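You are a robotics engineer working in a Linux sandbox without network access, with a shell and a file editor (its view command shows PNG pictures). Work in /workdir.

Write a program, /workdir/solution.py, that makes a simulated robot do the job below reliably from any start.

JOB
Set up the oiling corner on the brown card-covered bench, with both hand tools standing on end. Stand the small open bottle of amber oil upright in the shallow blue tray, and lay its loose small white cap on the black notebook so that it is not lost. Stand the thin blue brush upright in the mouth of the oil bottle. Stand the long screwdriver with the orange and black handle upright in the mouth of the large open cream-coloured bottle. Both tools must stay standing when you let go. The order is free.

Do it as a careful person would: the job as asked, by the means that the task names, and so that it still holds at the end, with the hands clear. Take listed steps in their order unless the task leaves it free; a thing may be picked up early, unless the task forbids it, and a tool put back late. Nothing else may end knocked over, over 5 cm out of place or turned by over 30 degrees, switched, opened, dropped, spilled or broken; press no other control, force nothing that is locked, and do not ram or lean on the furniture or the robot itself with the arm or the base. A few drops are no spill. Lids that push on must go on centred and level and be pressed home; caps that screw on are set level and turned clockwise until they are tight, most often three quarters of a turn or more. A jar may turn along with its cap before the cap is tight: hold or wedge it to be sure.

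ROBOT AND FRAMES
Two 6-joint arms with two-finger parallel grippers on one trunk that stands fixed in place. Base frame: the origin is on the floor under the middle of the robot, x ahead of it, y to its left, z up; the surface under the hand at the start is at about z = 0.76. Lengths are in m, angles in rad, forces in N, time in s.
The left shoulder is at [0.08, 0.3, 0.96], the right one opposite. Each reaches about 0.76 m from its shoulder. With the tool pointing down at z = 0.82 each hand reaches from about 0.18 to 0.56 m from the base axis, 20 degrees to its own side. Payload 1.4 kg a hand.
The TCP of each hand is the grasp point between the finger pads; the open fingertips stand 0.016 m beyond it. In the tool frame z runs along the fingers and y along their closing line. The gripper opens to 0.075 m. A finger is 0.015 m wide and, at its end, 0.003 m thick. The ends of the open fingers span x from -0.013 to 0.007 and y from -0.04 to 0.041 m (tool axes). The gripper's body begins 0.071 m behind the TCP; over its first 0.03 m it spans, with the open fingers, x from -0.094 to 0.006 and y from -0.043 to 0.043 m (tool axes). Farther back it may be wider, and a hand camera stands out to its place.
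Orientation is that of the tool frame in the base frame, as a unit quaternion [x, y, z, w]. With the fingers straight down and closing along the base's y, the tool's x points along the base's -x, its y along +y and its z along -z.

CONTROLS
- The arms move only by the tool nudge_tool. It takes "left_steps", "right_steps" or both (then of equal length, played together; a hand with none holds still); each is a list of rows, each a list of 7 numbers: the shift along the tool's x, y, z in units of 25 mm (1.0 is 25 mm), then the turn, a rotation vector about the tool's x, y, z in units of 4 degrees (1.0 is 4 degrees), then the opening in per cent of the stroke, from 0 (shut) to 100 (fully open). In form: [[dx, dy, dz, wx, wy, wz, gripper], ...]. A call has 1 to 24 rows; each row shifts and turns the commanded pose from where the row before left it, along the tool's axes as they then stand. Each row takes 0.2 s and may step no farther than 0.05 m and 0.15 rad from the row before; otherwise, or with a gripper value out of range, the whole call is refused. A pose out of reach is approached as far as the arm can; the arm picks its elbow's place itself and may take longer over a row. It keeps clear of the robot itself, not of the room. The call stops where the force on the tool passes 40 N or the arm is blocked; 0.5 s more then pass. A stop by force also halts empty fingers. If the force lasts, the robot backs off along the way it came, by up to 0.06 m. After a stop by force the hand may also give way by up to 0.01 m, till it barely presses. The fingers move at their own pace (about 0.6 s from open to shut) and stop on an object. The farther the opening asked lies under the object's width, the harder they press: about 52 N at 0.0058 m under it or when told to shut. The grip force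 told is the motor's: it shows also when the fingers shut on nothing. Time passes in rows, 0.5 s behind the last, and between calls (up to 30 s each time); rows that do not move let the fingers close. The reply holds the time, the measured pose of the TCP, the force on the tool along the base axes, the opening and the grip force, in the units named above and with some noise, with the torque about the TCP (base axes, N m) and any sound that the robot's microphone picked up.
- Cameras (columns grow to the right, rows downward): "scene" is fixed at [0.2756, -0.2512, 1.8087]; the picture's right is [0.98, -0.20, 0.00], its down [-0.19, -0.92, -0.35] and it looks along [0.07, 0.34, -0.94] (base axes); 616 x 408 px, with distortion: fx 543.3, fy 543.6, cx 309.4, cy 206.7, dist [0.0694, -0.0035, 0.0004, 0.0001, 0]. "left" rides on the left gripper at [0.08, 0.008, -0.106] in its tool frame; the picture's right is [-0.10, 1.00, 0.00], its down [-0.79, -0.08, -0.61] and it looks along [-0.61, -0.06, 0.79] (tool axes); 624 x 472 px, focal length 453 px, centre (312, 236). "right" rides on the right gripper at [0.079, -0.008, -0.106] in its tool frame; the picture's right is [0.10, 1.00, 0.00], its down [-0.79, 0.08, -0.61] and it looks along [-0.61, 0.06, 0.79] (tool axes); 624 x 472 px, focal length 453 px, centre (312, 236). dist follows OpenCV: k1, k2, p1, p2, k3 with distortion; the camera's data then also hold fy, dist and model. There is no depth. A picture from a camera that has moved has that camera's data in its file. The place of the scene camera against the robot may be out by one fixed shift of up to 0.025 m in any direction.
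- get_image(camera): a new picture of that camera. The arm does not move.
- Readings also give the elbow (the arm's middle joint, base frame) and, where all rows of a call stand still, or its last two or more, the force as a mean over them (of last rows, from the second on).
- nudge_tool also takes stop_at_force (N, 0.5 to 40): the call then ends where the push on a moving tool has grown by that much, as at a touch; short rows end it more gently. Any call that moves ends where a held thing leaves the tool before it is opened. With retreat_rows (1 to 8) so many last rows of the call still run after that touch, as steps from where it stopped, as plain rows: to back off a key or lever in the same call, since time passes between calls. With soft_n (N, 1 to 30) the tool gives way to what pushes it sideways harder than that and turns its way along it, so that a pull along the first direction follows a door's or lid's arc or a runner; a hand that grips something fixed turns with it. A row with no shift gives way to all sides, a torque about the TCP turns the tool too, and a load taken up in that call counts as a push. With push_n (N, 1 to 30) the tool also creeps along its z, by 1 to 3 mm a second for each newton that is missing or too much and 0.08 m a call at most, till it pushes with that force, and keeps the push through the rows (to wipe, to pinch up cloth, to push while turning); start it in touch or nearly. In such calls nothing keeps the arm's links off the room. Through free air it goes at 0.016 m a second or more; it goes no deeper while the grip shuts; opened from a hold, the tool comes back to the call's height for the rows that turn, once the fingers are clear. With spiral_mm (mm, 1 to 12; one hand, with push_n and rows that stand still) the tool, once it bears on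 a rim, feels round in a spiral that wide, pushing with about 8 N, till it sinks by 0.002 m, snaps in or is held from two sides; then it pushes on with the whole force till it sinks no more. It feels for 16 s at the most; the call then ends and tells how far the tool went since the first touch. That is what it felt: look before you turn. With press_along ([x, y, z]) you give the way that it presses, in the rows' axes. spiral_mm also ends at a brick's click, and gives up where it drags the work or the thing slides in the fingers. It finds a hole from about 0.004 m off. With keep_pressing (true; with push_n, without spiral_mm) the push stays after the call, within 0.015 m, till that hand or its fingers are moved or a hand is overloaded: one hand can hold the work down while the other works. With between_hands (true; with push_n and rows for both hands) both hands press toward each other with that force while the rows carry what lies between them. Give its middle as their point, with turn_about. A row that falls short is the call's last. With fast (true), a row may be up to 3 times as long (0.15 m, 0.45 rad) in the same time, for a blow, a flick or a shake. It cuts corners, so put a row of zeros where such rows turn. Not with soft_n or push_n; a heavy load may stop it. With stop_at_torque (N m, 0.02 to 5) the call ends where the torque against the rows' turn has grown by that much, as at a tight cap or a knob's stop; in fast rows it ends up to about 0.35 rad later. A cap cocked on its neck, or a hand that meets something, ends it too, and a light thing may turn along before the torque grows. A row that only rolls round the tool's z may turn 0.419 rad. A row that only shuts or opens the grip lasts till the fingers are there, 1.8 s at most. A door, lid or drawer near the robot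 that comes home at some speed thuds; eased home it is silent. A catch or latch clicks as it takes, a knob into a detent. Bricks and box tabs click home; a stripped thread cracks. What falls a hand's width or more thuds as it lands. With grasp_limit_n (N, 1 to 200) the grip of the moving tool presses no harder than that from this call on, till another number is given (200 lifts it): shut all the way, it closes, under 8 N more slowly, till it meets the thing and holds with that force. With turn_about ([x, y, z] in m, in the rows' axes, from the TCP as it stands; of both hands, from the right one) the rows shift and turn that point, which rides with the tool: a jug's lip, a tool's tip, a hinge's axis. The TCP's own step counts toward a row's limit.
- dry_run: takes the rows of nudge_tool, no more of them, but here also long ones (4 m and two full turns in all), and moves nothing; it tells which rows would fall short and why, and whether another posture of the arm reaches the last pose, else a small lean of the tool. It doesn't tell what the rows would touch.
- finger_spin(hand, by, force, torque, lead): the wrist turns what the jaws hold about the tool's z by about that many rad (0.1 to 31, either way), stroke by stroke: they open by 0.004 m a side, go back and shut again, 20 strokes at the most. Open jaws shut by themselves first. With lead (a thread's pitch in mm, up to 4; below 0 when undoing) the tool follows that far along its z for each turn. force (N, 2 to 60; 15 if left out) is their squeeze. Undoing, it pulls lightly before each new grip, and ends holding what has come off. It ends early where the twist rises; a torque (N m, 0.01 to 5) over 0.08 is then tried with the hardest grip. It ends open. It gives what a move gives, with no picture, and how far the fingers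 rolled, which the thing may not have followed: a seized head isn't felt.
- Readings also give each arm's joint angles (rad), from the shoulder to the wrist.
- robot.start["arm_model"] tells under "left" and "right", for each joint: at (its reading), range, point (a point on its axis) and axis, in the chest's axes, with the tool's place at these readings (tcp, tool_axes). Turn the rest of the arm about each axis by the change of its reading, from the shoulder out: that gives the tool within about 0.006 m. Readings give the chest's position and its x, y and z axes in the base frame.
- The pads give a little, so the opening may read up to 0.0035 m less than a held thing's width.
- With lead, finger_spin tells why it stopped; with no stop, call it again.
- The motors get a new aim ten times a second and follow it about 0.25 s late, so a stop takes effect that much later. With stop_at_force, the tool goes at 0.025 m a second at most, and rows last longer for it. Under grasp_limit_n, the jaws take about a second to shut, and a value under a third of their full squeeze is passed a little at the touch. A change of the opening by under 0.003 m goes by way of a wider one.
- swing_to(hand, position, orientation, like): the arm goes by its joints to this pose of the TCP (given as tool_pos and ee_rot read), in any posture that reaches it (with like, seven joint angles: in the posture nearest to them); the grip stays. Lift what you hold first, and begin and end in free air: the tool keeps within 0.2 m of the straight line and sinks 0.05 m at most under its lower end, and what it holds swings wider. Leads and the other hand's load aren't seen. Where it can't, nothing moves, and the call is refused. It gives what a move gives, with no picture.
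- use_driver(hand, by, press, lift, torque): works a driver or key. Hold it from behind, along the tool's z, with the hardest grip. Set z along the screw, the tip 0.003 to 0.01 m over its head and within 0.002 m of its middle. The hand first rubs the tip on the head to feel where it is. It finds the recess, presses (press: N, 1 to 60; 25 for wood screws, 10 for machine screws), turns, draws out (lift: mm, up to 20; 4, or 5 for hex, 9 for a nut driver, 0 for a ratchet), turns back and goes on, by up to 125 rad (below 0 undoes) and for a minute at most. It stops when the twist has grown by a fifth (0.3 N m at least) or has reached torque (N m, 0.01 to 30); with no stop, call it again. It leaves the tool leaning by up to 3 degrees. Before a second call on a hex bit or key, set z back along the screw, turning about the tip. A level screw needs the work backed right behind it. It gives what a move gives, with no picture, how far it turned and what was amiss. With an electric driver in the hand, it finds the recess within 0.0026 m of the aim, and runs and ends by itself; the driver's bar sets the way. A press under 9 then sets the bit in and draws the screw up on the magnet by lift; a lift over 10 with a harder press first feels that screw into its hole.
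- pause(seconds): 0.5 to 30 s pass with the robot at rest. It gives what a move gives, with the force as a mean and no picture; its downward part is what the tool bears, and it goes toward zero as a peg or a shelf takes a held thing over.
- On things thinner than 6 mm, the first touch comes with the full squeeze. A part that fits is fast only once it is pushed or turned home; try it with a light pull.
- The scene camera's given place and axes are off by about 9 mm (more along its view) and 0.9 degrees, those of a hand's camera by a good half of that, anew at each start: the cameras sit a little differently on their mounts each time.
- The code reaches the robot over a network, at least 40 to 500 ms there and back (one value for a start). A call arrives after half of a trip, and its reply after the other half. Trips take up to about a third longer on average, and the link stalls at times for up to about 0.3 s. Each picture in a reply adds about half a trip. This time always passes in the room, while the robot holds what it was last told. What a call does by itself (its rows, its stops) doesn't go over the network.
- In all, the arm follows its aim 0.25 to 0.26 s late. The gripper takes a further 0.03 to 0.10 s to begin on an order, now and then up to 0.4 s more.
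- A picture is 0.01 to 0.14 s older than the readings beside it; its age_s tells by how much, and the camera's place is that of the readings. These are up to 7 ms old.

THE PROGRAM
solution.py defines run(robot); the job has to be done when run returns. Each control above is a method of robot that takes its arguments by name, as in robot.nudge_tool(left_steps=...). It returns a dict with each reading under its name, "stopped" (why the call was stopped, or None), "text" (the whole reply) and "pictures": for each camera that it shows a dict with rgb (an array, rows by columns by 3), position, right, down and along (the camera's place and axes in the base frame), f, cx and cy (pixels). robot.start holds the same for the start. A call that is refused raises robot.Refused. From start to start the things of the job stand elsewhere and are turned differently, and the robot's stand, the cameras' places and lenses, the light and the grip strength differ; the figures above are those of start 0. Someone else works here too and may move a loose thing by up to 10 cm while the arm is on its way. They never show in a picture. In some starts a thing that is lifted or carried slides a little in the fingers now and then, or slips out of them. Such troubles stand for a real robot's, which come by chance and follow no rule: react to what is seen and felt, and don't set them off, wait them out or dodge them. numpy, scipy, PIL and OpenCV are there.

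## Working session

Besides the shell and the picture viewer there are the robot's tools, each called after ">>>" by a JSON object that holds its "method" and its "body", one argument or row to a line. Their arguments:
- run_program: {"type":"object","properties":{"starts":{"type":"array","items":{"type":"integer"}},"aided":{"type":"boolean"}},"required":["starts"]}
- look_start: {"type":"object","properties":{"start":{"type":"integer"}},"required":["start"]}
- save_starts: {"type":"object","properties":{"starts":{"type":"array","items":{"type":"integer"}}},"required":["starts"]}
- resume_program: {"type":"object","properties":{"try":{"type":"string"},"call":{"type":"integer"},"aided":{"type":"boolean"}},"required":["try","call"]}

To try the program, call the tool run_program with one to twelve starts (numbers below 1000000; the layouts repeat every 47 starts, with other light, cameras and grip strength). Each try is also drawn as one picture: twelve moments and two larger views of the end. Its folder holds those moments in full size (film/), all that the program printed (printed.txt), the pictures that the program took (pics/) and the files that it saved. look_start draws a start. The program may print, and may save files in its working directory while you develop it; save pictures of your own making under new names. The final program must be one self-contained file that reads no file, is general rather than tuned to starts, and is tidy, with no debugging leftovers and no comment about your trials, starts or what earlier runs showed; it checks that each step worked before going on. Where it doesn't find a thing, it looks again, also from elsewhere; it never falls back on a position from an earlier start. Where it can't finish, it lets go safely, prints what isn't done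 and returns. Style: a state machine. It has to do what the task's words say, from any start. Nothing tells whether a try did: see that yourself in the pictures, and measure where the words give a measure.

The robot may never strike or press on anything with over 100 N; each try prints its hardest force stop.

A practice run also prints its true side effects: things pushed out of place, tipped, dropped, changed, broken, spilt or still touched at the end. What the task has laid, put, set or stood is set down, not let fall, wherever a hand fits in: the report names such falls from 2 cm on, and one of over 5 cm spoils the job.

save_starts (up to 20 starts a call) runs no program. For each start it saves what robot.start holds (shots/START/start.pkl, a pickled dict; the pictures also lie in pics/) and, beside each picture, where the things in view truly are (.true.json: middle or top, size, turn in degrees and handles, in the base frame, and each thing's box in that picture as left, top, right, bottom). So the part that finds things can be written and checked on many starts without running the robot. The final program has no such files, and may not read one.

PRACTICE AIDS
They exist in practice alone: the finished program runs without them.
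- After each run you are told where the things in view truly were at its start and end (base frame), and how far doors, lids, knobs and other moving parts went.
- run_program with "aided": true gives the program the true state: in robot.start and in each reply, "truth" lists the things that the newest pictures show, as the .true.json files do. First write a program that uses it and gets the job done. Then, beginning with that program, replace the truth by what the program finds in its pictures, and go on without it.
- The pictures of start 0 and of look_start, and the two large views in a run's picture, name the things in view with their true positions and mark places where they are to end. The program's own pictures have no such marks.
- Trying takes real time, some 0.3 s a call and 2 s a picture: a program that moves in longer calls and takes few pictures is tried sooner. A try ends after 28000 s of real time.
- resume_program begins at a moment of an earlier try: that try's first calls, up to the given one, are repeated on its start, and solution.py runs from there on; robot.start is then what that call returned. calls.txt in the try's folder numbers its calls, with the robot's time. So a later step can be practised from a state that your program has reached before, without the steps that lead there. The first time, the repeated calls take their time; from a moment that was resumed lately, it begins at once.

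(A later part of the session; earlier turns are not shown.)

```bash
cd /workdir; cat src/d_world.py
```

```text
# ------------------------------------------------------- what is known so far

ROBOT_BLOCKS = [(Pose([0.041, 0, 0]), 0.248, 0.874, 0.0, 0.862), (Pose(), 0.06, 0.06, 0.03, 2.0)]
# The room behind the things of the job is unknown and walled off: each wall's direction, distance from them and top.
WALLS = [(spin(2, 0.0), 0.095, 2.0), (spin(2, -0.44), 0.058, 0.97)]
ON_BENCH = np.array([0.02, 0.02, 0.001, 0.006, 0.006, 0.4])
LYING = np.array([0.02, 0.02, 0.001, 0.012, 0.012, 0.4])
IN_HAND = np.array([0.004, 0.004, 0.004, 0.05, 0.05, 0.05])
SLACK = np.radians([0.15, 0.15, 0.2, 0.25, 0.25, 0.3])
# How much further than usual a hand keeps from things while nothing is known of its errors.
WIDEST_MARGIN = 0.05
# How much more than a sure score a thing needs where it was not expected, and how much less just where it was.
FIRST_SIGHT, FAINT = 0.07, 0.15
TOOLS = ("brush", "screwdriver")
END_FOR_END = {"brush": Pose([0, 0, 0], spin(2, np.pi)), "screwdriver": Pose([-0.102, 0, 0], spin(2, np.pi))}
JOB_THINGS = ("tray", "notebook", "glue", "oil", "cap") + TOOLS
# Too little of these shows between the fingers; while held they are taken to stay as they were gripped.
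NOT_TRACKED = ("cap", "glue")

# The things that a picture has measured, those that it shows to be there, and those that it shows to be gone.
Sighting = collections.namedtuple("Sighting", "measured there gone")


def reading_pose(readings, hand):
    return Pose(readings[hand + "_tool_pos"], Rotation.from_quat(readings[hand + "_ee_rot"]).as_matrix())


class Obstacles:
    """Upright prisms and balls."""

    def __init__(self, blocks, balls):
        self.blocks, self.balls = blocks, np.vstack([NO_BALLS] + balls).astype(np.float32)

    def distance(self, points):
        """From each point to the nearest obstacle; below 0 inside one."""
        x, y, z = np.ascontiguousarray(np.moveaxis(points, -1, 0), np.float32)
        nearest = np.ones(x.shape, np.float32)
        for pose, length, width, corner, top in self.blocks:
            dx, dy, yaw = x - float(pose.p[0]), y - float(pose.p[1]), np.arctan2(pose.r[1, 0], pose.r[0, 0])
            c, s = float(np.cos(yaw)), float(np.sin(yaw))
            a, b = np.abs(c * dx + s * dy) - (length / 2 - corner), np.abs(c * dy - s * dx) - (width / 2 - corner)
            level = np.sqrt(np.maximum(a, 0) ** 2 + np.maximum(b, 0) ** 2) + np.minimum(np.maximum(a, b), 0) - corner
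            high = z - float(top)
            outside = np.sqrt(np.maximum(level, 0) ** 2 + np.maximum(high, 0) ** 2)
            nearest = np.minimum(nearest, outside + np.minimum(np.maximum(level, high), 0))
        for bx, by, bz, radius in self.balls:
            nearest = np.minimum(nearest, np.sqrt((x - bx) ** 2 + (y - by) ** 2 + (z - bz) ** 2) - radius)
        return nearest

    def hide(self, eye, points):
        """Whether the line of sight from each eye to each point is blocked, or nearly so."""
        way = eye[..., None, :] - points
        reach = np.minimum(norm(way) - 0.03, 0.4)[..., None] * np.linspace(0.14, 1, 26) ** 2
        gaps = self.distance(points[..., None, :] + reach[..., None] * unit(way)[..., None, :])
        return (gaps < np.minimum(0.15 * reach, 0.004)).any(-1)


class World:
    """A Kalman filter over the things' poses and the errors of the arms and cameras, fed with outlines."""

    def __init__(self, start):
        self.state, self.index, self.spread = {"scene": camera_of(start["pictures"]["scene"])}, {}, np.zeros((0, 0))
        self.mounts = {hand: reading_pose(start, hand).inverse() @ camera_of(start["pictures"][hand]) for hand in SIDE}
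        self.kinds, self.cards, self.held, self.carried = {}, {}, {}, set()
        self.q, self.width, self.taken_from, self.mishaps = {}, {}, [np.array([0.52, -0.12, BENCH])], []
        self.follow(start)
        self.unlearn()

    def unlearn(self):
        """Go back to knowing only roughly where the things are and what errors the arms and cameras have."""
        self.margins = dict.fromkeys(SIDE, WIDEST_MARGIN)
        self.put("scene", self["scene"], [0.014] * 6)
        for name in self.kinds:
            self.place(name, self[name])
        for hand in SIDE:
            self.put(hand + " mount", self.mounts[hand], [0.005] * 3 + [0.007] * 3)
            self.put(hand + " joints", np.zeros(6), [0.015, 0.02, 0.03, 0.035, 0.035, 0.035])
            self.put(hand + " slack", np.zeros(6), SLACK)
            self.put(hand + " foot", np.zeros(3), [0.005] * 3)
            # Over the bench the joints' errors show in the hand's attitude, but hardly in its position.
            foot, joints, mix = self.index[hand + " foot"], self.index[hand + " joints"], np.eye(len(self.spread))
            mix[np.ix_(foot, joints)] = -self.over_bench(hand, 0.3).rates(hand + " fingers", self.state)[:3, joints]
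            self.spread = mix @ self.spread @ mix.T

    def over_bench(self, hand, aside):
        """A copy of the world with a hand pointing down just over the bench."""
        trial = copy.copy(self)
        trial.q = {hand: backward(hand, Pose([0.4, aside * SIDE[hand], 0.885], spin(1, np.pi)))}
        return trial

    def unsure(self, camera):
        """Whether this is the camera of a hand whose errors are not well known yet."""
        return self.margins.get(camera, 0) > 0.004

    def __getitem__(self, name):
        return self.state[name]

    def put(self, name, value, spread):
        """Set one part of the state and forget what was known of it."""
        if name not in self.index:
            self.index[name] = len(self.spread) + np.arange(len(spread))
            self.spread = np.pad(self.spread, (0, len(spread)))
        k = self.index[name]
        self.state[name] = value
        self.spread[k, :] = self.spread[:, k] = 0
        self.spread[k, k] = np.square(spread)

    def free(self, name):
        """Whether a thing is held or is a tool on end, so that it may be anywhere in height and tilt."""
        return self.holder(name) is not None or name in TOOLS and name in self.kinds and self[name].r[2, 0] < -0.7

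    def place(self, name, pose, scale=1.0):
        self.kinds.setdefault(name, KINDS[name])
        self.state[name] = pose
        self.put(name, pose, (IN_HAND if self.free(name) else LYING if name in TOOLS else ON_BENCH) * scale)

    def stand(self, name, pose):
        """Expect a tool on end in its bottle, where only the end of the brush shows."""
        self.kinds[name] = BRUSH_END_ONLY if name == "brush" else KINDS[name]
        self.place(name, pose, 1.5)

    def forget(self, name):
        self.kinds.pop(name, None)

    def imagine(self, name, pose, scale=1.0):
        """A copy of the world with one thing elsewhere."""
        trial = copy.copy(self)
        trial.state, trial.spread = dict(self.state), self.spread.copy()
        trial.place(name, pose, scale)
        return trial

    def floor_at(self, point, name):
        """The height of what a thing would rest on here."""
        for support, height in (("notebook", NOTEBOOK_TOP), ("tray", TRAY_FLOOR)):
            if support in self.kinds and name in ("cap", "oil") + TOOLS and self.inside(support, point[None])[0]:
                return BENCH + height
        return BENCH

    def inside(self, name, points, margin=0.0):
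        """Whether points lie over a thing, at least margin from its edge."""
        half = np.array(self.kinds[name].blocks[0][:2]) / 2 - margin
        return (np.abs(self[name].to_local(points)[..., :2]) < half).all(-1)

    # ---- the arms

    def follow(self, readings):
        """Take over new readings; held things go along with the hands."""
        for hand in SIDE:
            self.q[hand], self.width[hand] = backward(hand, reading_pose(readings, hand)), readings[hand + "_width"]
        for hand, (name, grip) in self.held.items():
            pose = self.tcp(hand) @ grip
            if norm(pose.p - self[name].p) > 0.001:
                self.carried.add(name)
            self.state[name] = pose

    def holder(self, name):
        return next((hand for hand, (held, _) in self.held.items() if held == name), None)

    def between_fingers(self, hand, pose):
        """Whether the held thing's axis would pass between the fingers if it had this pose."""
        grip = self.tcp(hand).inverse() @ pose
        axis = grip.r[:, 0 if self.held[hand][0] in TOOLS else 2]
        return abs(grip.p[1] + axis[1] * (axis @ (PINCH - grip.p))) < 0.005

    def take(self, hand, name, grip):
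        """Note a thing as held. A tool is round, so its z may be taken to point back along the fingers."""
        if name in TOOLS:
            side = unit(np.cross(-UP, grip.r[:, 0]))
            grip = Pose(grip.p, np.c_[grip.r[:, 0], side, np.cross(grip.r[:, 0], side)])
        self.taken_from.append(self[name].p)
        self.held[hand], self.kinds[name] = (name, grip), KINDS[name]
        self.place(name, self.tcp(hand) @ grip)

    def tcp(self, hand, q=None, state=None):
        """Where the hand truly is at joint readings q."""
        state, q = state or self.state, self.q[hand] if q is None else q
        return forward(hand, q + state[hand + " joints"] + state[hand + " slack"])[0].shifted(state[hand + " foot"])

    def joints_for(self, hand, tcp):
        return backward(hand, tcp.shifted(-self[hand + " foot"])) - self[hand + " joints"] - self[hand + " slack"]

    def load_balls(self, name, grip):
        balls = self.kinds[name].balls
        return np.c_[grip.to_world(balls[:, :3]), balls[:, 3]]

    def tool_balls(self, hand):
        load = self.load_balls(*self.held[hand]) if hand in self.held else NO_BALLS
        return np.vstack([hand_balls(self.width[hand]), load])

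    def arm_balls(self, hand, q, tool_balls):
        middles, radii = arm_balls(hand, q + self[hand + " joints"] + self[hand + " slack"], tool_balls)
        return middles + self[hand + " foot"], radii

    def obstacles(self, without=(), arms=(), reserved=NO_BALLS, walls=WALLS, margin=0.0):
        """What the arms must keep clear of; without the walls, what blocks the view."""
        blocks, balls = list(ROBOT_BLOCKS), [reserved]
        known = np.array(self.taken_from + [self[name].p for name in JOB_THINGS if name in self.kinds and not self.free(name)])
        for r, distance, top in walls:
            middle = r[:, 0] * ((known @ r[:, 0]).max() + distance - margin / 2 + 0.5)
            blocks.append((Pose(middle, r), 1.0, 3.0, 0.0, top + margin / 2))
        for name, kind in self.kinds.items():
            pose = self[name]
            if name in without or self.holder(name) not in (None,) + tuple(arms):
                continue
            if kind.blocks and self.holder(name) is None:
                blocks += [(pose, length + 2 * margin, width + 2 * margin, corner + margin, pose.p[2] + top + margin / 2)
                           for length, width, corner, top in kind.blocks]
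            else:
                balls.append(self.load_balls(name, pose) + [0, 0, 0, margin])
        for hand in arms:
            balls.append(np.column_stack(self.arm_balls(hand, self.q[hand], hand_balls(self.width[hand]))))
        return Obstacles(blocks, balls)

    # ---- the filter

    def pose_of(self, part, state):
        """The pose of a thing, a camera or a pair of fingers."""
        hand, _, what = part.partition(" ")
        if hand not in SIDE:
            return state[part]
        return self.tcp(hand, state=state) if what == "fingers" else self.tcp(hand, state=state) @ state[hand + " mount"]

    def rates(self, part, state):
        """How a part's pose changes with the state."""
        rates, hand = np.zeros((6, len(self.spread))), part.partition(" ")[0]
        if hand not in SIDE:
            rates[:, self.index[part]] = np.eye(6)
            return rates
        pose, tcp = self.pose_of(part, state), self.tcp(hand, state=state)
        turned = self.tcp(hand, self.q[hand] + 1e-4 * np.eye(6), state) @ (tcp.inverse() @ pose)
        by_joint = np.c_[turned.p - pose.p, Rotation.from_matrix(turned.r @ pose.r.T).as_rotvec()].T / 1e-4
        rates[:, self.index[hand + " joints"]] = rates[:, self.index[hand + " slack"]] = by_joint
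        rates[:3, self.index[hand + " foot"]] = np.eye(3)
        if part == hand:
            rates[:, self.index[hand + " mount"]] = np.kron(np.eye(2), tcp.r)
        return rates

    def doubt(self, camera, part):
        """Standard deviation of a part's position as seen from a camera."""
        lever = self.pose_of(part, self.state).p - self.pose_of(camera, self.state).p
        own, seen = self.rates(camera, self.state), self.rates(part, self.state)
        rates = seen[:3] - own[:3] - np.cross(own[3:].T, lever).T
        return np.sqrt(np.linalg.eigvalsh(rates @ self.spread @ rates.T).max())

    def solve(self, camera, view, edges):
        """The likeliest state given the edges, its covariance, and how surprising it is."""
        state, step, eye = self.state, np.zeros(len(self.spread)), np.eye(len(self.spread))
        for leniency in (300, 100, 8, 3, 2, 2):
            eyepose, own = self.pose_of(camera, state), self.rates(camera, state)
            rows, misses = [], []
            for part, (points, normals, pixels) in edges.items():
                pose = self.pose_of(part, state)
                placed = pose.to_world(points)
                local = eyepose.to_local(placed)
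                depth = np.maximum(local[:, 2:], 0.02)
                miss = ((local @ view.lens.T)[:, :2] / depth - pixels) * normals
                pull = np.c_[normals, -(normals * local[:, :2] / depth).sum(1)] * view.focal / depth @ eyepose.r.T
                row = (np.c_[pull, np.cross(placed - pose.p, pull)] @ self.rates(part, state)
                       - np.c_[pull, np.cross(placed - eyepose.p, pull)] @ own)
                noise = np.hypot(0.5, self.kinds.get(part, FINGERS).rough * view.focal / depth[:, 0])
                weight = np.sqrt(0.2 / (noise ** 2 + (miss.sum(1) / leniency) ** 2))
                rows.append(row * weight[:, None])
                misses.append(miss.sum(1) * weight)
            rows, misses = np.vstack(rows), np.concatenate(misses)
            spread = np.linalg.solve(eye + self.spread @ rows.T @ rows, self.spread)
            wanted = rows @ step - misses
            step = spread @ rows.T @ wanted
            state = {name: value.moved(step[self.index[name]]) if isinstance(value, Pose)
                     else value + step[self.index[name]] for name, value in self.state.items()}
        return state, (spread + spread.T) / 2, step @ rows.T @ (wanted - rows @ step)

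    def view(self, camera, picture):
        """Prepare a picture; a hand's picture also brings that arm's newest pose."""
        if camera in SIDE:
            self.q[camera] = backward(camera, camera_of(picture) @ self.mounts[camera].inverse())
            self.put(camera + " slack", np.zeros(6), SLACK)
        for hand, (name, grip) in self.held.items():
            if hand == camera or name in self.carried:
                self.place(name, self.tcp(hand) @ grip)
        self.carried.clear()
        view = View(picture, self.pose_of(camera, self.state))
        if camera in SIDE and self.width[camera] > STROKE - 0.002 and self.doubt(camera, camera + " fingers") > 0.0008:
            reach = 3.5 * self.doubt(camera, camera + " fingers")
            score, pose = view.search(FINGERS, self.tcp(camera), reach, 0, view.camera.r)
            if score > FINGERS.sure:
                self.absorb(camera, view, {camera + " fingers": pose})
        for hull in gripper_hulls(self.width[camera]) if camera in SIDE else []:
            view.cover(self.tcp(camera).to_world(hull))
        for hand in SIDE if camera == "scene" else []:
            for middle, radius in zip(*self.arm_balls(hand, self.q[hand], self.tool_balls(hand))):
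                view.cover(middle + discs((0, 2 * radius + 0.01)))
        self.cards[camera] = view.judge_tones(self.cards.get(camera))
        return view

    def sight(self, camera, view, name):
        """Let the view know what may hide a thing."""
        view.blockers = self.obstacles([name], [hand for hand in SIDE if camera in SIDE and hand != camera], walls=())

    def unclaimed(self, name, points):
        """Whether a thing could lie at these points, given the others."""
        free = (points[:, 0] > 0.15) & (points[:, 0] < 0.82) & (np.abs(points[:, 1]) < 0.45)
        if name not in JOB_THINGS:
            near = [norm(points - self[other].p) < 0.3 for other in JOB_THINGS if other in self.kinds]
            free &= np.any(near, 0)
        for other, kind in self.kinds.items():
            bears = other in ("notebook", "tray") and name in ("cap", "oil") + TOOLS
            if other != name and kind.blocks and not bears and self.holder(other) is None:
                free &= ~self.inside(other, points, 0.005)
        return free

    def seek(self, view, name, anywhere):
        """Search a picture for a thing lying on the bench, near where it was or anywhere."""
        kind, plain = KINDS[name], copy.copy(view)
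        middle = np.array([0.5, 0, 0]) if anywhere else self[name].p
        plain.blockers, plain.least_shown = None, 0.75
        _, pose = plain.search(kind, Pose([middle[0], middle[1], BENCH + kind.rest]), (0.35, 0.45) if anywhere else 0.13,
                               np.pi, allowed=lambda points: self.unclaimed(name, points))
        plain.blockers, plain.least_shown = view.blockers, 0.6
        return plain.search(kind, pose.shifted(UP * (self.floor_at(pose.p, name) - BENCH)), 0.01, 0.1)

    def match(self, camera, view, name):
        """Search a picture for a thing near where it should be: score, pose, and the share of it in sight."""
        kind, pose = self.kinds[name], self[name]
        if view.camera.to_local(pose.to_world(kind.points))[:, 2].min() < 0.03:
            return 0.0, pose, 0.0
        shown = view.shown(kind, pose)
        if shown < 0.2:
            return 0.0, pose, shown
        reach = min(3 * self.doubt(camera, name) + 0.008, 0.08)
        if self.free(name):
            way = unit(pose.p - view.camera.p)
            across = unit(np.cross(view.camera.r[:, 1], way))
            reach = (0.007 if self.holder(name) == camera else reach + 0.008, reach + 0.008)
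            score, found = view.search(kind, pose, reach, 0.3, np.c_[across, np.cross(way, across), way])
            return score * (self.holder(name) != camera or self.between_fingers(camera, found)), found, shown
        heights = self.margins[camera] * np.array([0, -0.25, 0.25, -0.5, 0.5]) if self.unsure(camera) else [0.0]
        score, found = max((view.search(kind, pose.shifted(UP * height), reach, 0.5 if name in ("glue", "brush") else 0.15)
                            for height in heights), key=lambda item: item[0])
        if name in TOOLS and shown > 0.7 and not self.unsure(camera):
            flipped_score, flipped = view.search(kind, found @ END_FOR_END[name], 0.012, 0.1)
            if view.evidence(kind, flipped) > view.evidence(kind, found) + (0.12 if camera == "scene" else 0.05):
                score, found = flipped_score, flipped
        return score, found, shown

    def absorb(self, camera, view, matches):
        """Update the state with matched outlines. A thing that disagrees with the rest has been moved; if the camera
        is unsure itself, the thing is rather taken to be mismatched and left out."""
        def edges_at(poses, reach):
            found = {}
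            for part, pose in poses.items():
                if part in self.kinds:
                    self.sight(camera, view, part)
                found[part] = view.edges(self.kinds.get(part, FINGERS), pose, reach)
            return {part: edges for part, edges in found.items() if len(edges[0]) >= 8}

        def loosened(name):
            trial = self.imagine(name, matches[name], 3 if self.free(name) else 1)
            return trial.solve(camera, view, edges)[2], name, trial

        edges = edges_at(matches, 1.5)
        if not edges:
            return
        state, _, surprise = self.solve(camera, view, edges)
        while surprise > 25 and set(edges) <= set(self.kinds):
            less, name, trial = min(map(loosened, edges), key=lambda item: item[0])
            if less > surprise - 10:
                break
            if not self.unsure(camera):
                self.state, self.spread = trial.state, trial.spread
            elif len(edges) > 1:
                del edges[name]
            else:
                return
            state, _, surprise = self.solve(camera, view, edges)
        view.camera = self.pose_of(camera, state)
        edges = edges_at({part: self.pose_of(part, state) for part in edges}, 0.6)
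        if edges and surprise < 60:
            self.state, self.spread, _ = self.solve(camera, view, edges)
        view.camera = self.pose_of(camera, self.state)

    def observe(self, camera, picture, missing=()):
        """Learn from a picture, in which the missing things are sought everywhere."""
        view, matches, faint, gone, self.report = self.view(camera, picture), {}, set(), set(), {}
        for name in KINDS:
            self.sight(camera, view, name)
            if name in missing:
                score, pose = self.seek(view, name, True)
                moved, shown = score > KINDS[name].sure + FIRST_SIGHT, 0
                score *= moved
            elif name in self.kinds and not (self.holder(name) and name in NOT_TRACKED):
                score, pose, shown = self.match(camera, view, name)
                moved = score > self.kinds[name].sure and pose.r[:, 0] @ self[name].r[:, 0] < 0
                doubtful = score < self.kinds[name].sure + FIRST_SIGHT and name in JOB_THINGS and not self.free(name)
                if doubtful and shown > 0.7 and camera == "scene":
                    other_score, other_pose = self.seek(view, name, False)
                    if other_score > max(KINDS[name].sure + FIRST_SIGHT, score + 0.2):
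                        score, pose, moved = other_score, other_pose, True
            else:
                continue
            self.report[name] = (score, shown, moved)
            if moved:
                self.kinds[name] = KINDS[name]
                self.place(name, pose)
            if score > self.kinds.get(name, KINDS[name]).sure:
                matches[name] = pose
            elif shown > 0.2 and score > self.kinds[name].sure - FAINT and norm(pose.p - self[name].p) < 0.005:
                faint.add(name)
            elif shown > 0.45:
                gone.add(name)
        self.absorb(camera, view, matches)
        self.last_view = view
        if camera in SIDE and matches:
            trial = self.over_bench(camera, 0.0)
            doubt = np.median([trial.doubt(camera + " fingers", name) for name in self.kinds])
            self.margins[camera] = np.clip(7 * (doubt - 0.0037), 0, WIDEST_MARGIN)
        for hand, (name, grip) in list(self.held.items()):
            if name not in matches or not self.between_fingers(hand, self[name]):
                self.state[name] = self.tcp(hand) @ grip
            self.held[hand] = (name, self.tcp(hand).inverse() @ self[name])
        return Sighting(set(matches), set(matches) | faint, gone)
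```

```bash
cd /workdir; cat src/e_planning.py
```

```text
# ---------------------------------------------------------------- planning

AZIMUTHS = np.radians(np.arange(0, 360, 7.5))
FINGER_CORNERS = np.array([[0.0072, 0, 0.016], [-0.004, 0, 0.016], [-0.0296, 0, -0.012]])
APPROACH = 0.06
EASY = 1.1
BRUSH_DROP = 0.006
NOSE_DOWN = spin(1, np.pi / 2)

# Where the fingertips go on each thing (along its axis, and for a tool how far past it), its width there,
# the opening to come with, the squeeze, and how little that hold is liked.
Hold = collections.namedtuple("Hold", "along past width opening squeeze dislike")
HOLDS = {
    "cap": [Hold(0.003, 0, 0.028, 0.056, 20, 0)],
    "oil": [Hold(0.036, 0, 0.052, STROKE, 30, 0), Hold(0.085, 0, 0.022, 0.05, 30, 0.3)],
    "glue": [Hold(0.149, 0, 0.027, 0.06, 50, 0)],
    "brush": [Hold(along, 0.0045, 0.009, 0.034, 200, 0) for along in (BRUSH_END + 0.011, 0.005, 0.03)],
    "screwdriver": [Hold(-0.05, 0.0125, 0.032, 0.058, 200, 0)],
}

# Moving a thing to a goal: the hand takes it with grip number choice of that hold, coming from the side of away.
Move = collections.namedtuple("Move", "merit hand name hold choice away goal end")


def other(hand):
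    return "left" if hand == "right" else "right"


def grips(name, pose, hold):
    """TCP poses that hold a thing, and how little each is liked."""
    if name in TOOLS:
        axis, standing = pose.r[:, 0], pose.r[2, 0] < -0.7
        across = unit(np.cross(np.cross(axis, [1, 0, 0] if standing else -UP), axis))
        rolls = AZIMUTHS[::2] if standing else [0.0] if name == "brush" else [0.0, -0.15, 0.15, -0.3, 0.3]
        roll, slant, sign = (a.ravel()[:, None] for a in np.meshgrid(rolls, np.radians(np.arange(45, 131, 5)), [1, -1]))
        inward = across * np.cos(roll) + np.cross(axis, across) * np.sin(roll)
        z, x = axis * np.cos(slant) + inward * np.sin(slant), sign * (axis * np.sin(slant) - inward * np.cos(slant))
        r, point = np.stack([x, np.cross(z, x), z], -1), pose.p + axis * hold.along
        askew = np.abs(roll[:, 0]) * (not standing)
        dislike, past = 1.5 * askew + 0.25 * np.abs(slant[:, 0] - 1.4), hold.past - 0.35 * hold.opening * askew
    else:
        # The cream bottle's neck is oval and has to be taken across its narrow side.
        azimuths = np.arctan2(pose.r[1, 0], pose.r[0, 0]) + np.array([0, np.pi]) if name == "glue" else AZIMUTHS
        azimuth, tilt = (a.ravel() for a in np.meshgrid(azimuths, np.radians(np.arange(-60, 91, 10))))
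        r, point, inward = spin(2, azimuth) @ spin(1, np.pi - tilt), pose.p + UP * hold.along, -UP[None]
        dislike, past = 0.15 * np.abs(tilt - 0.3), hold.past
    deepest = (Pose(np.zeros(3), r).to_world(FINGER_CORNERS - PINCH) * inward[:, None]).sum(-1).max(-1)
    return Pose(point - r @ PINCH + inward * (past - deepest)[:, None], r), dislike + hold.dislike


def turned_all_round(points, r):
    return Pose(np.repeat(points, len(AZIMUTHS), 0), np.tile(spin(2, AZIMUTHS) @ r, (len(points), 1, 1)))


class Goal:
    """Where a thing may be let go: poses relative to its support, and from how high it is lowered there."""

    def __init__(self, support, poses, drop, dislike=0.0, on_end=False):
        self.support, self.poses, self.drop, self.dislike, self.on_end = support, poses, drop, dislike, on_end

    def placed(self, world):
        return self.poses if self.support is None else world[self.support] @ self.poses


def goal_in(support, spots, height, r, drop):
    poses = turned_all_round(np.c_[spots, np.full(len(spots), height)], r)
    return Goal(support, poses, drop, 8 * norm(poses.p[:, :2]), r is NOSE_DOWN)


GOALS = {
    "cap": goal_in("notebook", [(0, 0), (0.03, 0), (-0.03, 0), (0, 0.05), (0, -0.05)], NOTEBOOK_TOP, np.eye(3), 0.035),
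    "oil": goal_in("tray", [(0, 0), (0.015, 0), (-0.015, 0)], TRAY_FLOOR, np.eye(3), 0.035),
    "brush": goal_in("oil", [(0, 0)], 0.004 + BRUSH_DROP + BRUSH_TIP, NOSE_DOWN, OIL_MOUTH + 0.008),
    "screwdriver": goal_in("glue", [(0, 0)], GLUE_MOUTH - 0.002, NOSE_DOWN, DRIVER_TIP + 0.02),
}
# A screwdriver that leans in its bottle is only raised off the rim and turned upright about its collar.
RESEAT = goal_in("glue", [(0, 0)], GLUE_MOUTH - 0.002, NOSE_DOWN, 0.011)


class Planner:
    """Finds grips, places, viewpoints and routes for one hand, in the world as it is known now."""

    def __init__(self, world, hand, reserved=NO_BALLS):
        self.world, self.hand, self.reserved = world, hand, reserved
        self.random = np.random.default_rng(len(world.cards) + int(1e4 * norm(world.q[hand])))

    def obstacles(self, without=()):
        return self.world.obstacles(without, [other(self.hand)], self.reserved, margin=self.world.margins[self.hand])

    def gap(self, q, balls, obstacles, close=False):
        """The arm's least distance from anything. In close work the fingers need less, and may touch the bench."""
        middles, radii = self.world.arm_balls(self.hand, q, balls)
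        heights = middles[..., 2] - BENCH
        heights[..., :TIP_BALLS * close] = 1
        gaps = np.minimum(obstacles.distance(middles), heights) - radii
        gaps[..., :ALL_FINGER_BALLS * close] *= 2.5
        return gaps.min(-1)

    def ease(self, tcps, ways, opening, obstacles):
        """How freely the hand moves from each TCP pose along its way: up to 1, below 0 if it can't."""
        ease, ways = np.ones(len(tcps.p)), np.broadcast_to(ways, tcps.p.shape)
        for share in np.linspace(0, 1, 2 + int(norm(ways).max(initial=0) / 0.035)):
            k = np.flatnonzero(ease > 0)
            q = self.world.joints_for(self.hand, tcps[k].shifted(share * ways[k]))
            ease[k] = np.minimum(ease[k], (joint_room(q) - 0.03) / 0.15)
            k, q = k[ease[k] > 0], q[ease[k] > 0]
            ease[k] = np.minimum(ease[k], (self.gap(q, hand_balls(opening), obstacles, True) - 0.003) / 0.015)
        return ease

    def awkwardness(self, tcps):
        """How little TCP poses are liked for being far out, or for being like one in which a step has failed."""
        far = np.maximum(norm((tcps.p - arm_foot(self.hand))[:, :2]) - 0.45, 0)
        unlike = [norm(tcps.p - tcp.p) / 0.15 + norm((tcps.r - tcp.r).reshape(-1, 9)) / 0.8
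                  for hand, tcp in self.world.mishaps if hand == self.hand]
        return far + 0.3 * sum(np.exp(-distance ** 2) for distance in unlike)

    def way_out(self, tcps, opening, obstacles, upward):
        """The easier of the ways between each TCP pose and free air: its ease, and the way."""
        ways = APPROACH * np.array([unit(UP * share - tcps.r[..., 2] * (1 - share)) for share in upward])
        eases = np.array([self.ease(tcps, way, opening, obstacles) - 0.02 * k for k, way in enumerate(ways)])
        return eases.max(0), ways[eases.argmax(0), np.arange(len(tcps.p))]

    def ease_of_placing(self, name, hold, tcps, goal):
        obstacles = self.obstacles([name])
        ease = self.ease(tcps, UP * goal.drop, hold.width, obstacles)
        k = np.flatnonzero(ease > 0)
        ease[k] = np.minimum(ease[k], self.way_back(name, hold, tcps[k], goal)[0])
        return ease

    def way_back(self, name, hold, tcps, goal):
        upward = (0, 0.3) if name == "screwdriver" and goal.on_end else (0, 0.5, 1)
        return self.way_out(tcps, hold.opening, self.obstacles([name]), upward)

    def moves(self, name, goal):
        """The ways to take a thing such that it can be let go at the goal."""
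        pose, found = self.world[name], []
        for hold in HOLDS[name][:1] if goal.on_end else HOLDS[name]:
            tcps, dislike = grips(name, pose, hold)
            dislike = dislike + self.awkwardness(tcps)
            ease, aways = self.way_out(tcps, hold.opening, self.obstacles(), (0, 0.5, 1))
            ease = np.minimum(ease, self.ease(tcps, self.lift(name, goal), hold.width, self.obstacles([name])))
            for k in np.argsort(dislike - ease)[:60]:
                if ease[k] > 0:
                    merits = self.merits(name, hold, tcps[k].inverse() @ pose, goal, tcps[k], ease[k]) - dislike[k]
                    if merits.max() > -np.inf:
                        found.append(Move(merits.max(), self.hand, name, hold, k, aways[k], goal, merits.argmax()))
        return found

    def grip_pose(self, move):
        return grips(move.name, self.world[move.name], move.hold)[0][move.choice]

    def route_to_take(self, move):
        q = self.world.joints_for(self.hand, self.grip_pose(move).shifted(move.away))
        return self.free_route(q, hand_balls(move.hold.opening))

    def has_routes(self, move):
        pose = self.world[move.name]
        grip, lifted = self.grip_pose(move).inverse() @ pose, pose.shifted(self.lift(move.name, move.goal))
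        return self.route_to_take(move) is not None and self.carrying_route(move, grip, lifted) is not None

    def merits(self, name, hold, grip, goal, origin, limit=1.0):
        """How good each pose of the goal is for a hand with this grip that comes from the origin."""
        tcps = goal.placed(self.world) @ grip.inverse()
        ease = self.ease_of_placing(name, hold, tcps, goal)
        travel = norm(self.world.joints_for(self.hand, tcps) - self.world.joints_for(self.hand, origin))
        merits = 1.5 * np.minimum(ease, limit) + 0.25 * (ease + limit) - (0.6 if goal is RESEAT else 0.06) * travel
        return np.where(ease > 0, merits - goal.dislike - self.awkwardness(tcps), -np.inf)

    def lift(self, name, goal):
        """How a thing is raised before it is carried off: straight up, or along its axis out of a bottle."""
        if name in TOOLS and self.world.free(name):
            return -goal.drop * self.world[name].r[:, 0]
        return UP * (0.04 if name in TOOLS else 0.025)

    def route(self, start, end, balls, obstacles, joints=lambda way: way, scale=0.35, low=0.0):
        """Joint angles along a clear way between two points of some space, bent through two more; or None."""
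        def joints_along(vias, count):
            corners = np.concatenate([np.broadcast_to(start, vias[..., :1, :].shape), vias,
                                      np.broadcast_to(end, vias[..., :1, :].shape)], -2)
            at = np.linspace(0, 3, 3 * count + 1)
            return joints(np.array([np.interp(at, range(4), row) for row in np.eye(4)]).T @ corners)

        def least(q):
            """The gap that is needed, which is less only close to an end that is tight itself."""
            return np.minimum((end_gaps - 0.003 + 0.05 * norm(q[..., None, :] - ends)).min(-1), 0.014)

        def cost(vias):
            q = joints_along(vias, 9)
            steps, gaps = norm(np.diff(q, axis=-2)), self.gap(q, balls, obstacles)
            faults = 40 * ramp(gaps, 0.03, -0.17) + 400 * np.maximum(least(q) - gaps, 0) + 30 * np.maximum(0.1 - joint_room(q), 0)
            faults += low * (forward(self.hand, q)[0].p[..., 2] - BENCH)
            return (steps * (1 + faults[..., 1:] + faults[..., :-1]) + 3 * steps ** 2).sum(-1)

        ends = joints(np.array([start, end]))
        end_gaps = self.gap(ends, balls, obstacles)
        straight = start + (end - start) * np.array([[1 / 3], [2 / 3]])
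        for boldness in (0.0, 1.0, 2.0, 1.0):
            best, spread = straight[None], np.full(straight.shape, boldness) * scale
            for _ in range(9 if boldness else 0):
                tried = np.vstack([best, best.mean(0) + spread * self.random.standard_normal((90,) + straight.shape)])
                best = tried[np.argsort(cost(tried))[:10]]
                spread = 0.8 * best.std(0) + 0.25 * spread
            q = joints_along(best[0], 30)
            gaps = self.gap(q, balls, obstacles)
            roomy = boldness or gaps.min() > min(gaps[0], gaps[-1], 0.03) - 0.001 and np.median(gaps) > 0.025
            if (roomy and (gaps - least(q)).min() > -0.002 and joint_room(q).min() > min(joint_room(ends).min(), 0.04) - 0.01
                    and norm(np.diff(q, axis=0)).max() < 0.2):
                return q
        return None

    def free_route(self, end, balls):
        return self.route(self.world.q[self.hand], end, balls, self.obstacles())

    def carrying_route(self, move, grip, start):
        """A low route for a held thing from a pose to above the move's end; a bottle stays upright."""
        balls = np.vstack([hand_balls(move.hold.width), self.world.load_balls(move.name, grip)])
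        obstacles, end = self.obstacles([move.name]), move.goal.placed(self.world)[move.end].shifted(UP * move.goal.drop)
        if move.goal is RESEAT:
            poses = (start.moved(share * start.step_to(end)) for share in np.linspace(0, 1, 10))
            way = np.array([self.world.joints_for(self.hand, pose @ grip.inverse()) for pose in poses])
            return way if min(joint_room(way).min(), self.gap(way, balls[:-len(KINDS[move.name].balls)], obstacles, True).min()) > 0 else None
        if move.name not in ("oil", "glue"):
            ends = (self.world.joints_for(self.hand, pose @ grip.inverse()) for pose in (start, end))
            return self.route(*ends, balls, obstacles, low=2.0)

        def joints(way):
            return self.world.joints_for(self.hand, Pose(way[..., :3], spin(2, way[..., 3]) @ start.r) @ grip.inverse())

        return self.route(np.r_[start.p, 0], np.r_[end.p, start.step_to(end)[5]], balls, obstacles, joints,
                          np.array([0.05, 0.05, 0.04, 0.3]), low=6.0)

    def viewpoints(self, points, elevations, earlier=(), without=()):
        """Joint angles from which the hand's camera sees the points, best first, unlike the earlier (q, way) views."""
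        count, middle, uniform = 36000, points.mean(0), self.random.uniform
        nearest = 0.14 + 3 * self.world.margins[self.hand]
        azimuth, distance = uniform(0, 2 * np.pi, count), nearest + (0.55 - nearest) * uniform(0, 1, count) ** 1.4
        elevation = uniform(elevations[0] - 0.15, elevations[1] + 0.15, count)
        r = spin(2, azimuth) @ spin(1, np.pi / 2 + elevation)
        aside = spin(2, uniform(0, 2 * np.pi, count)) @ spin(1, uniform(-0.1, 0.1, count)) @ spin(0, uniform(-0.28, 0, count))
        cameras = Pose(middle - r[..., 2] * distance[:, None], r @ aside)
        q = self.world.joints_for(self.hand, cameras @ self.world[self.hand + " mount"].inverse())
        local = cameras.to_local(points)
        u, v = np.abs(local[..., 0] / local[..., 2]), local[..., 1] / local[..., 2]
        in_sight = (v > -0.45) & ((u < 0.58) & (v < -0.18) | (u < 0.17) & (v < 0.33))
        k = np.flatnonzero((joint_room(q) > 0.08) & in_sight.all(-1))[:1800]
        gaps = self.gap(q[k], hand_balls(STROKE), self.obstacles())
        k, gaps = k[gaps > 0.03], gaps[gaps > 0.03]
        hidden = self.world.obstacles(without, [other(self.hand)], walls=()).hide(cameras.p[k], points).mean(-1)
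        merit = 5 * np.minimum(gaps, 0.06) - 4 * hidden - 3 * distance[k] - 0.1 * norm(q[k] - self.world.q[self.hand])
        merit += 3 * np.minimum(joint_room(q[k]), 0.2) - 5 * np.abs(elevation[k] - np.clip(elevation[k], *elevations))
        if earlier:
            merit += np.min([1.5 * np.minimum(norm(r[k, :, 2] - way), 0.9) + 0.3 * np.minimum(norm(q[k] - old), 2)
                             for old, way in earlier], 0)
        return [(merit[i], self.hand, q[k[i]], r[k[i], :, 2]) for i in np.argsort(-merit)[:4]]


def best_move(world, name, goal, least=-np.inf):
    """The best move of a thing by either hand for which there are routes, or None."""
    moves = sorted((move for hand in SIDE for move in Planner(world, hand).moves(name, goal)), key=lambda m: -m.merit)
    tried = [move for move in moves[:3] + moves[3:24:4] if move.merit > least]
    return next((move for move in tried if Planner(world, move.hand).has_routes(move)), None)


def free_spots(world, name, points, attitudes, room):
    """Those poses on the bench, of these points and attitudes, at which a thing has so much room around it."""
    poses = Pose(np.repeat(points, len(attitudes), 0), np.tile(attitudes, (len(points), 1, 1)))
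    poses.p[:, 2] = BENCH + KINDS[name].rest
    balls = KINDS[name].balls
    gaps = (world.obstacles([name]).distance(poses.to_world(balls[:, :3])) - balls[:, 3]).min(-1)
    return poses[gaps > room]


def spare_places(world, name, bench):
    """Poses in which a thing can be put aside within the convex outline that is known to be bench, nearest first."""
    x, y = np.meshgrid(np.arange(0.2, 0.75, 0.03), np.arange(-0.4, 0.4, 0.03))
    poses = free_spots(world, name, np.c_[x.ravel(), y.ravel(), 0 * x.ravel()], spin(2, AZIMUTHS[::3]), 0.015)
    ends = poses.to_world(KINDS[name].balls[[0, -1], :3])[..., :2]
    poses = poses[np.array([min(cv2.pointPolygonTest(bench, tuple(end), True) for end in pair) > 0 for pair in ends], bool)]
    return poses[np.argsort(norm(poses.p - world[name].p))[:600]]


def preparing_move(world, name, least, bench, glue_home):
    """A move after which a thing's own move has more than that merit: the tool is laid another way, or the cream
    bottle, unless a tool stands in it, is shifted by so little that it is still in its place."""
    options, best = [], None
    if name in TOOLS and not world.free(name):
        poses = spare_places(world, name, bench)
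        options += [(name, poses[k]) for k in np.random.default_rng(0).permutation(min(len(poses.p), 150))[:24]]
    if name != "cap" and glue_home is not None and not world.free("screwdriver"):
        shifts = 0.037 * spin(2, AZIMUTHS[::4])[..., 0]
        poses = free_spots(world, "glue", glue_home.p + shifts, glue_home.r[None], 0.006)
        options += [("glue", poses[k]) for k in range(len(poses.p))]
    for helper, pose in options:
        then = best_move(world.imagine(helper, pose), name, GOALS[name], least)
        first = then and best_move(world, helper, Goal(None, pose[None], 0.025), least)
        if first:
            best, least = first, min(first.merit, then.merit)
            if least > EASY + 0.3:
                break
    return best
```

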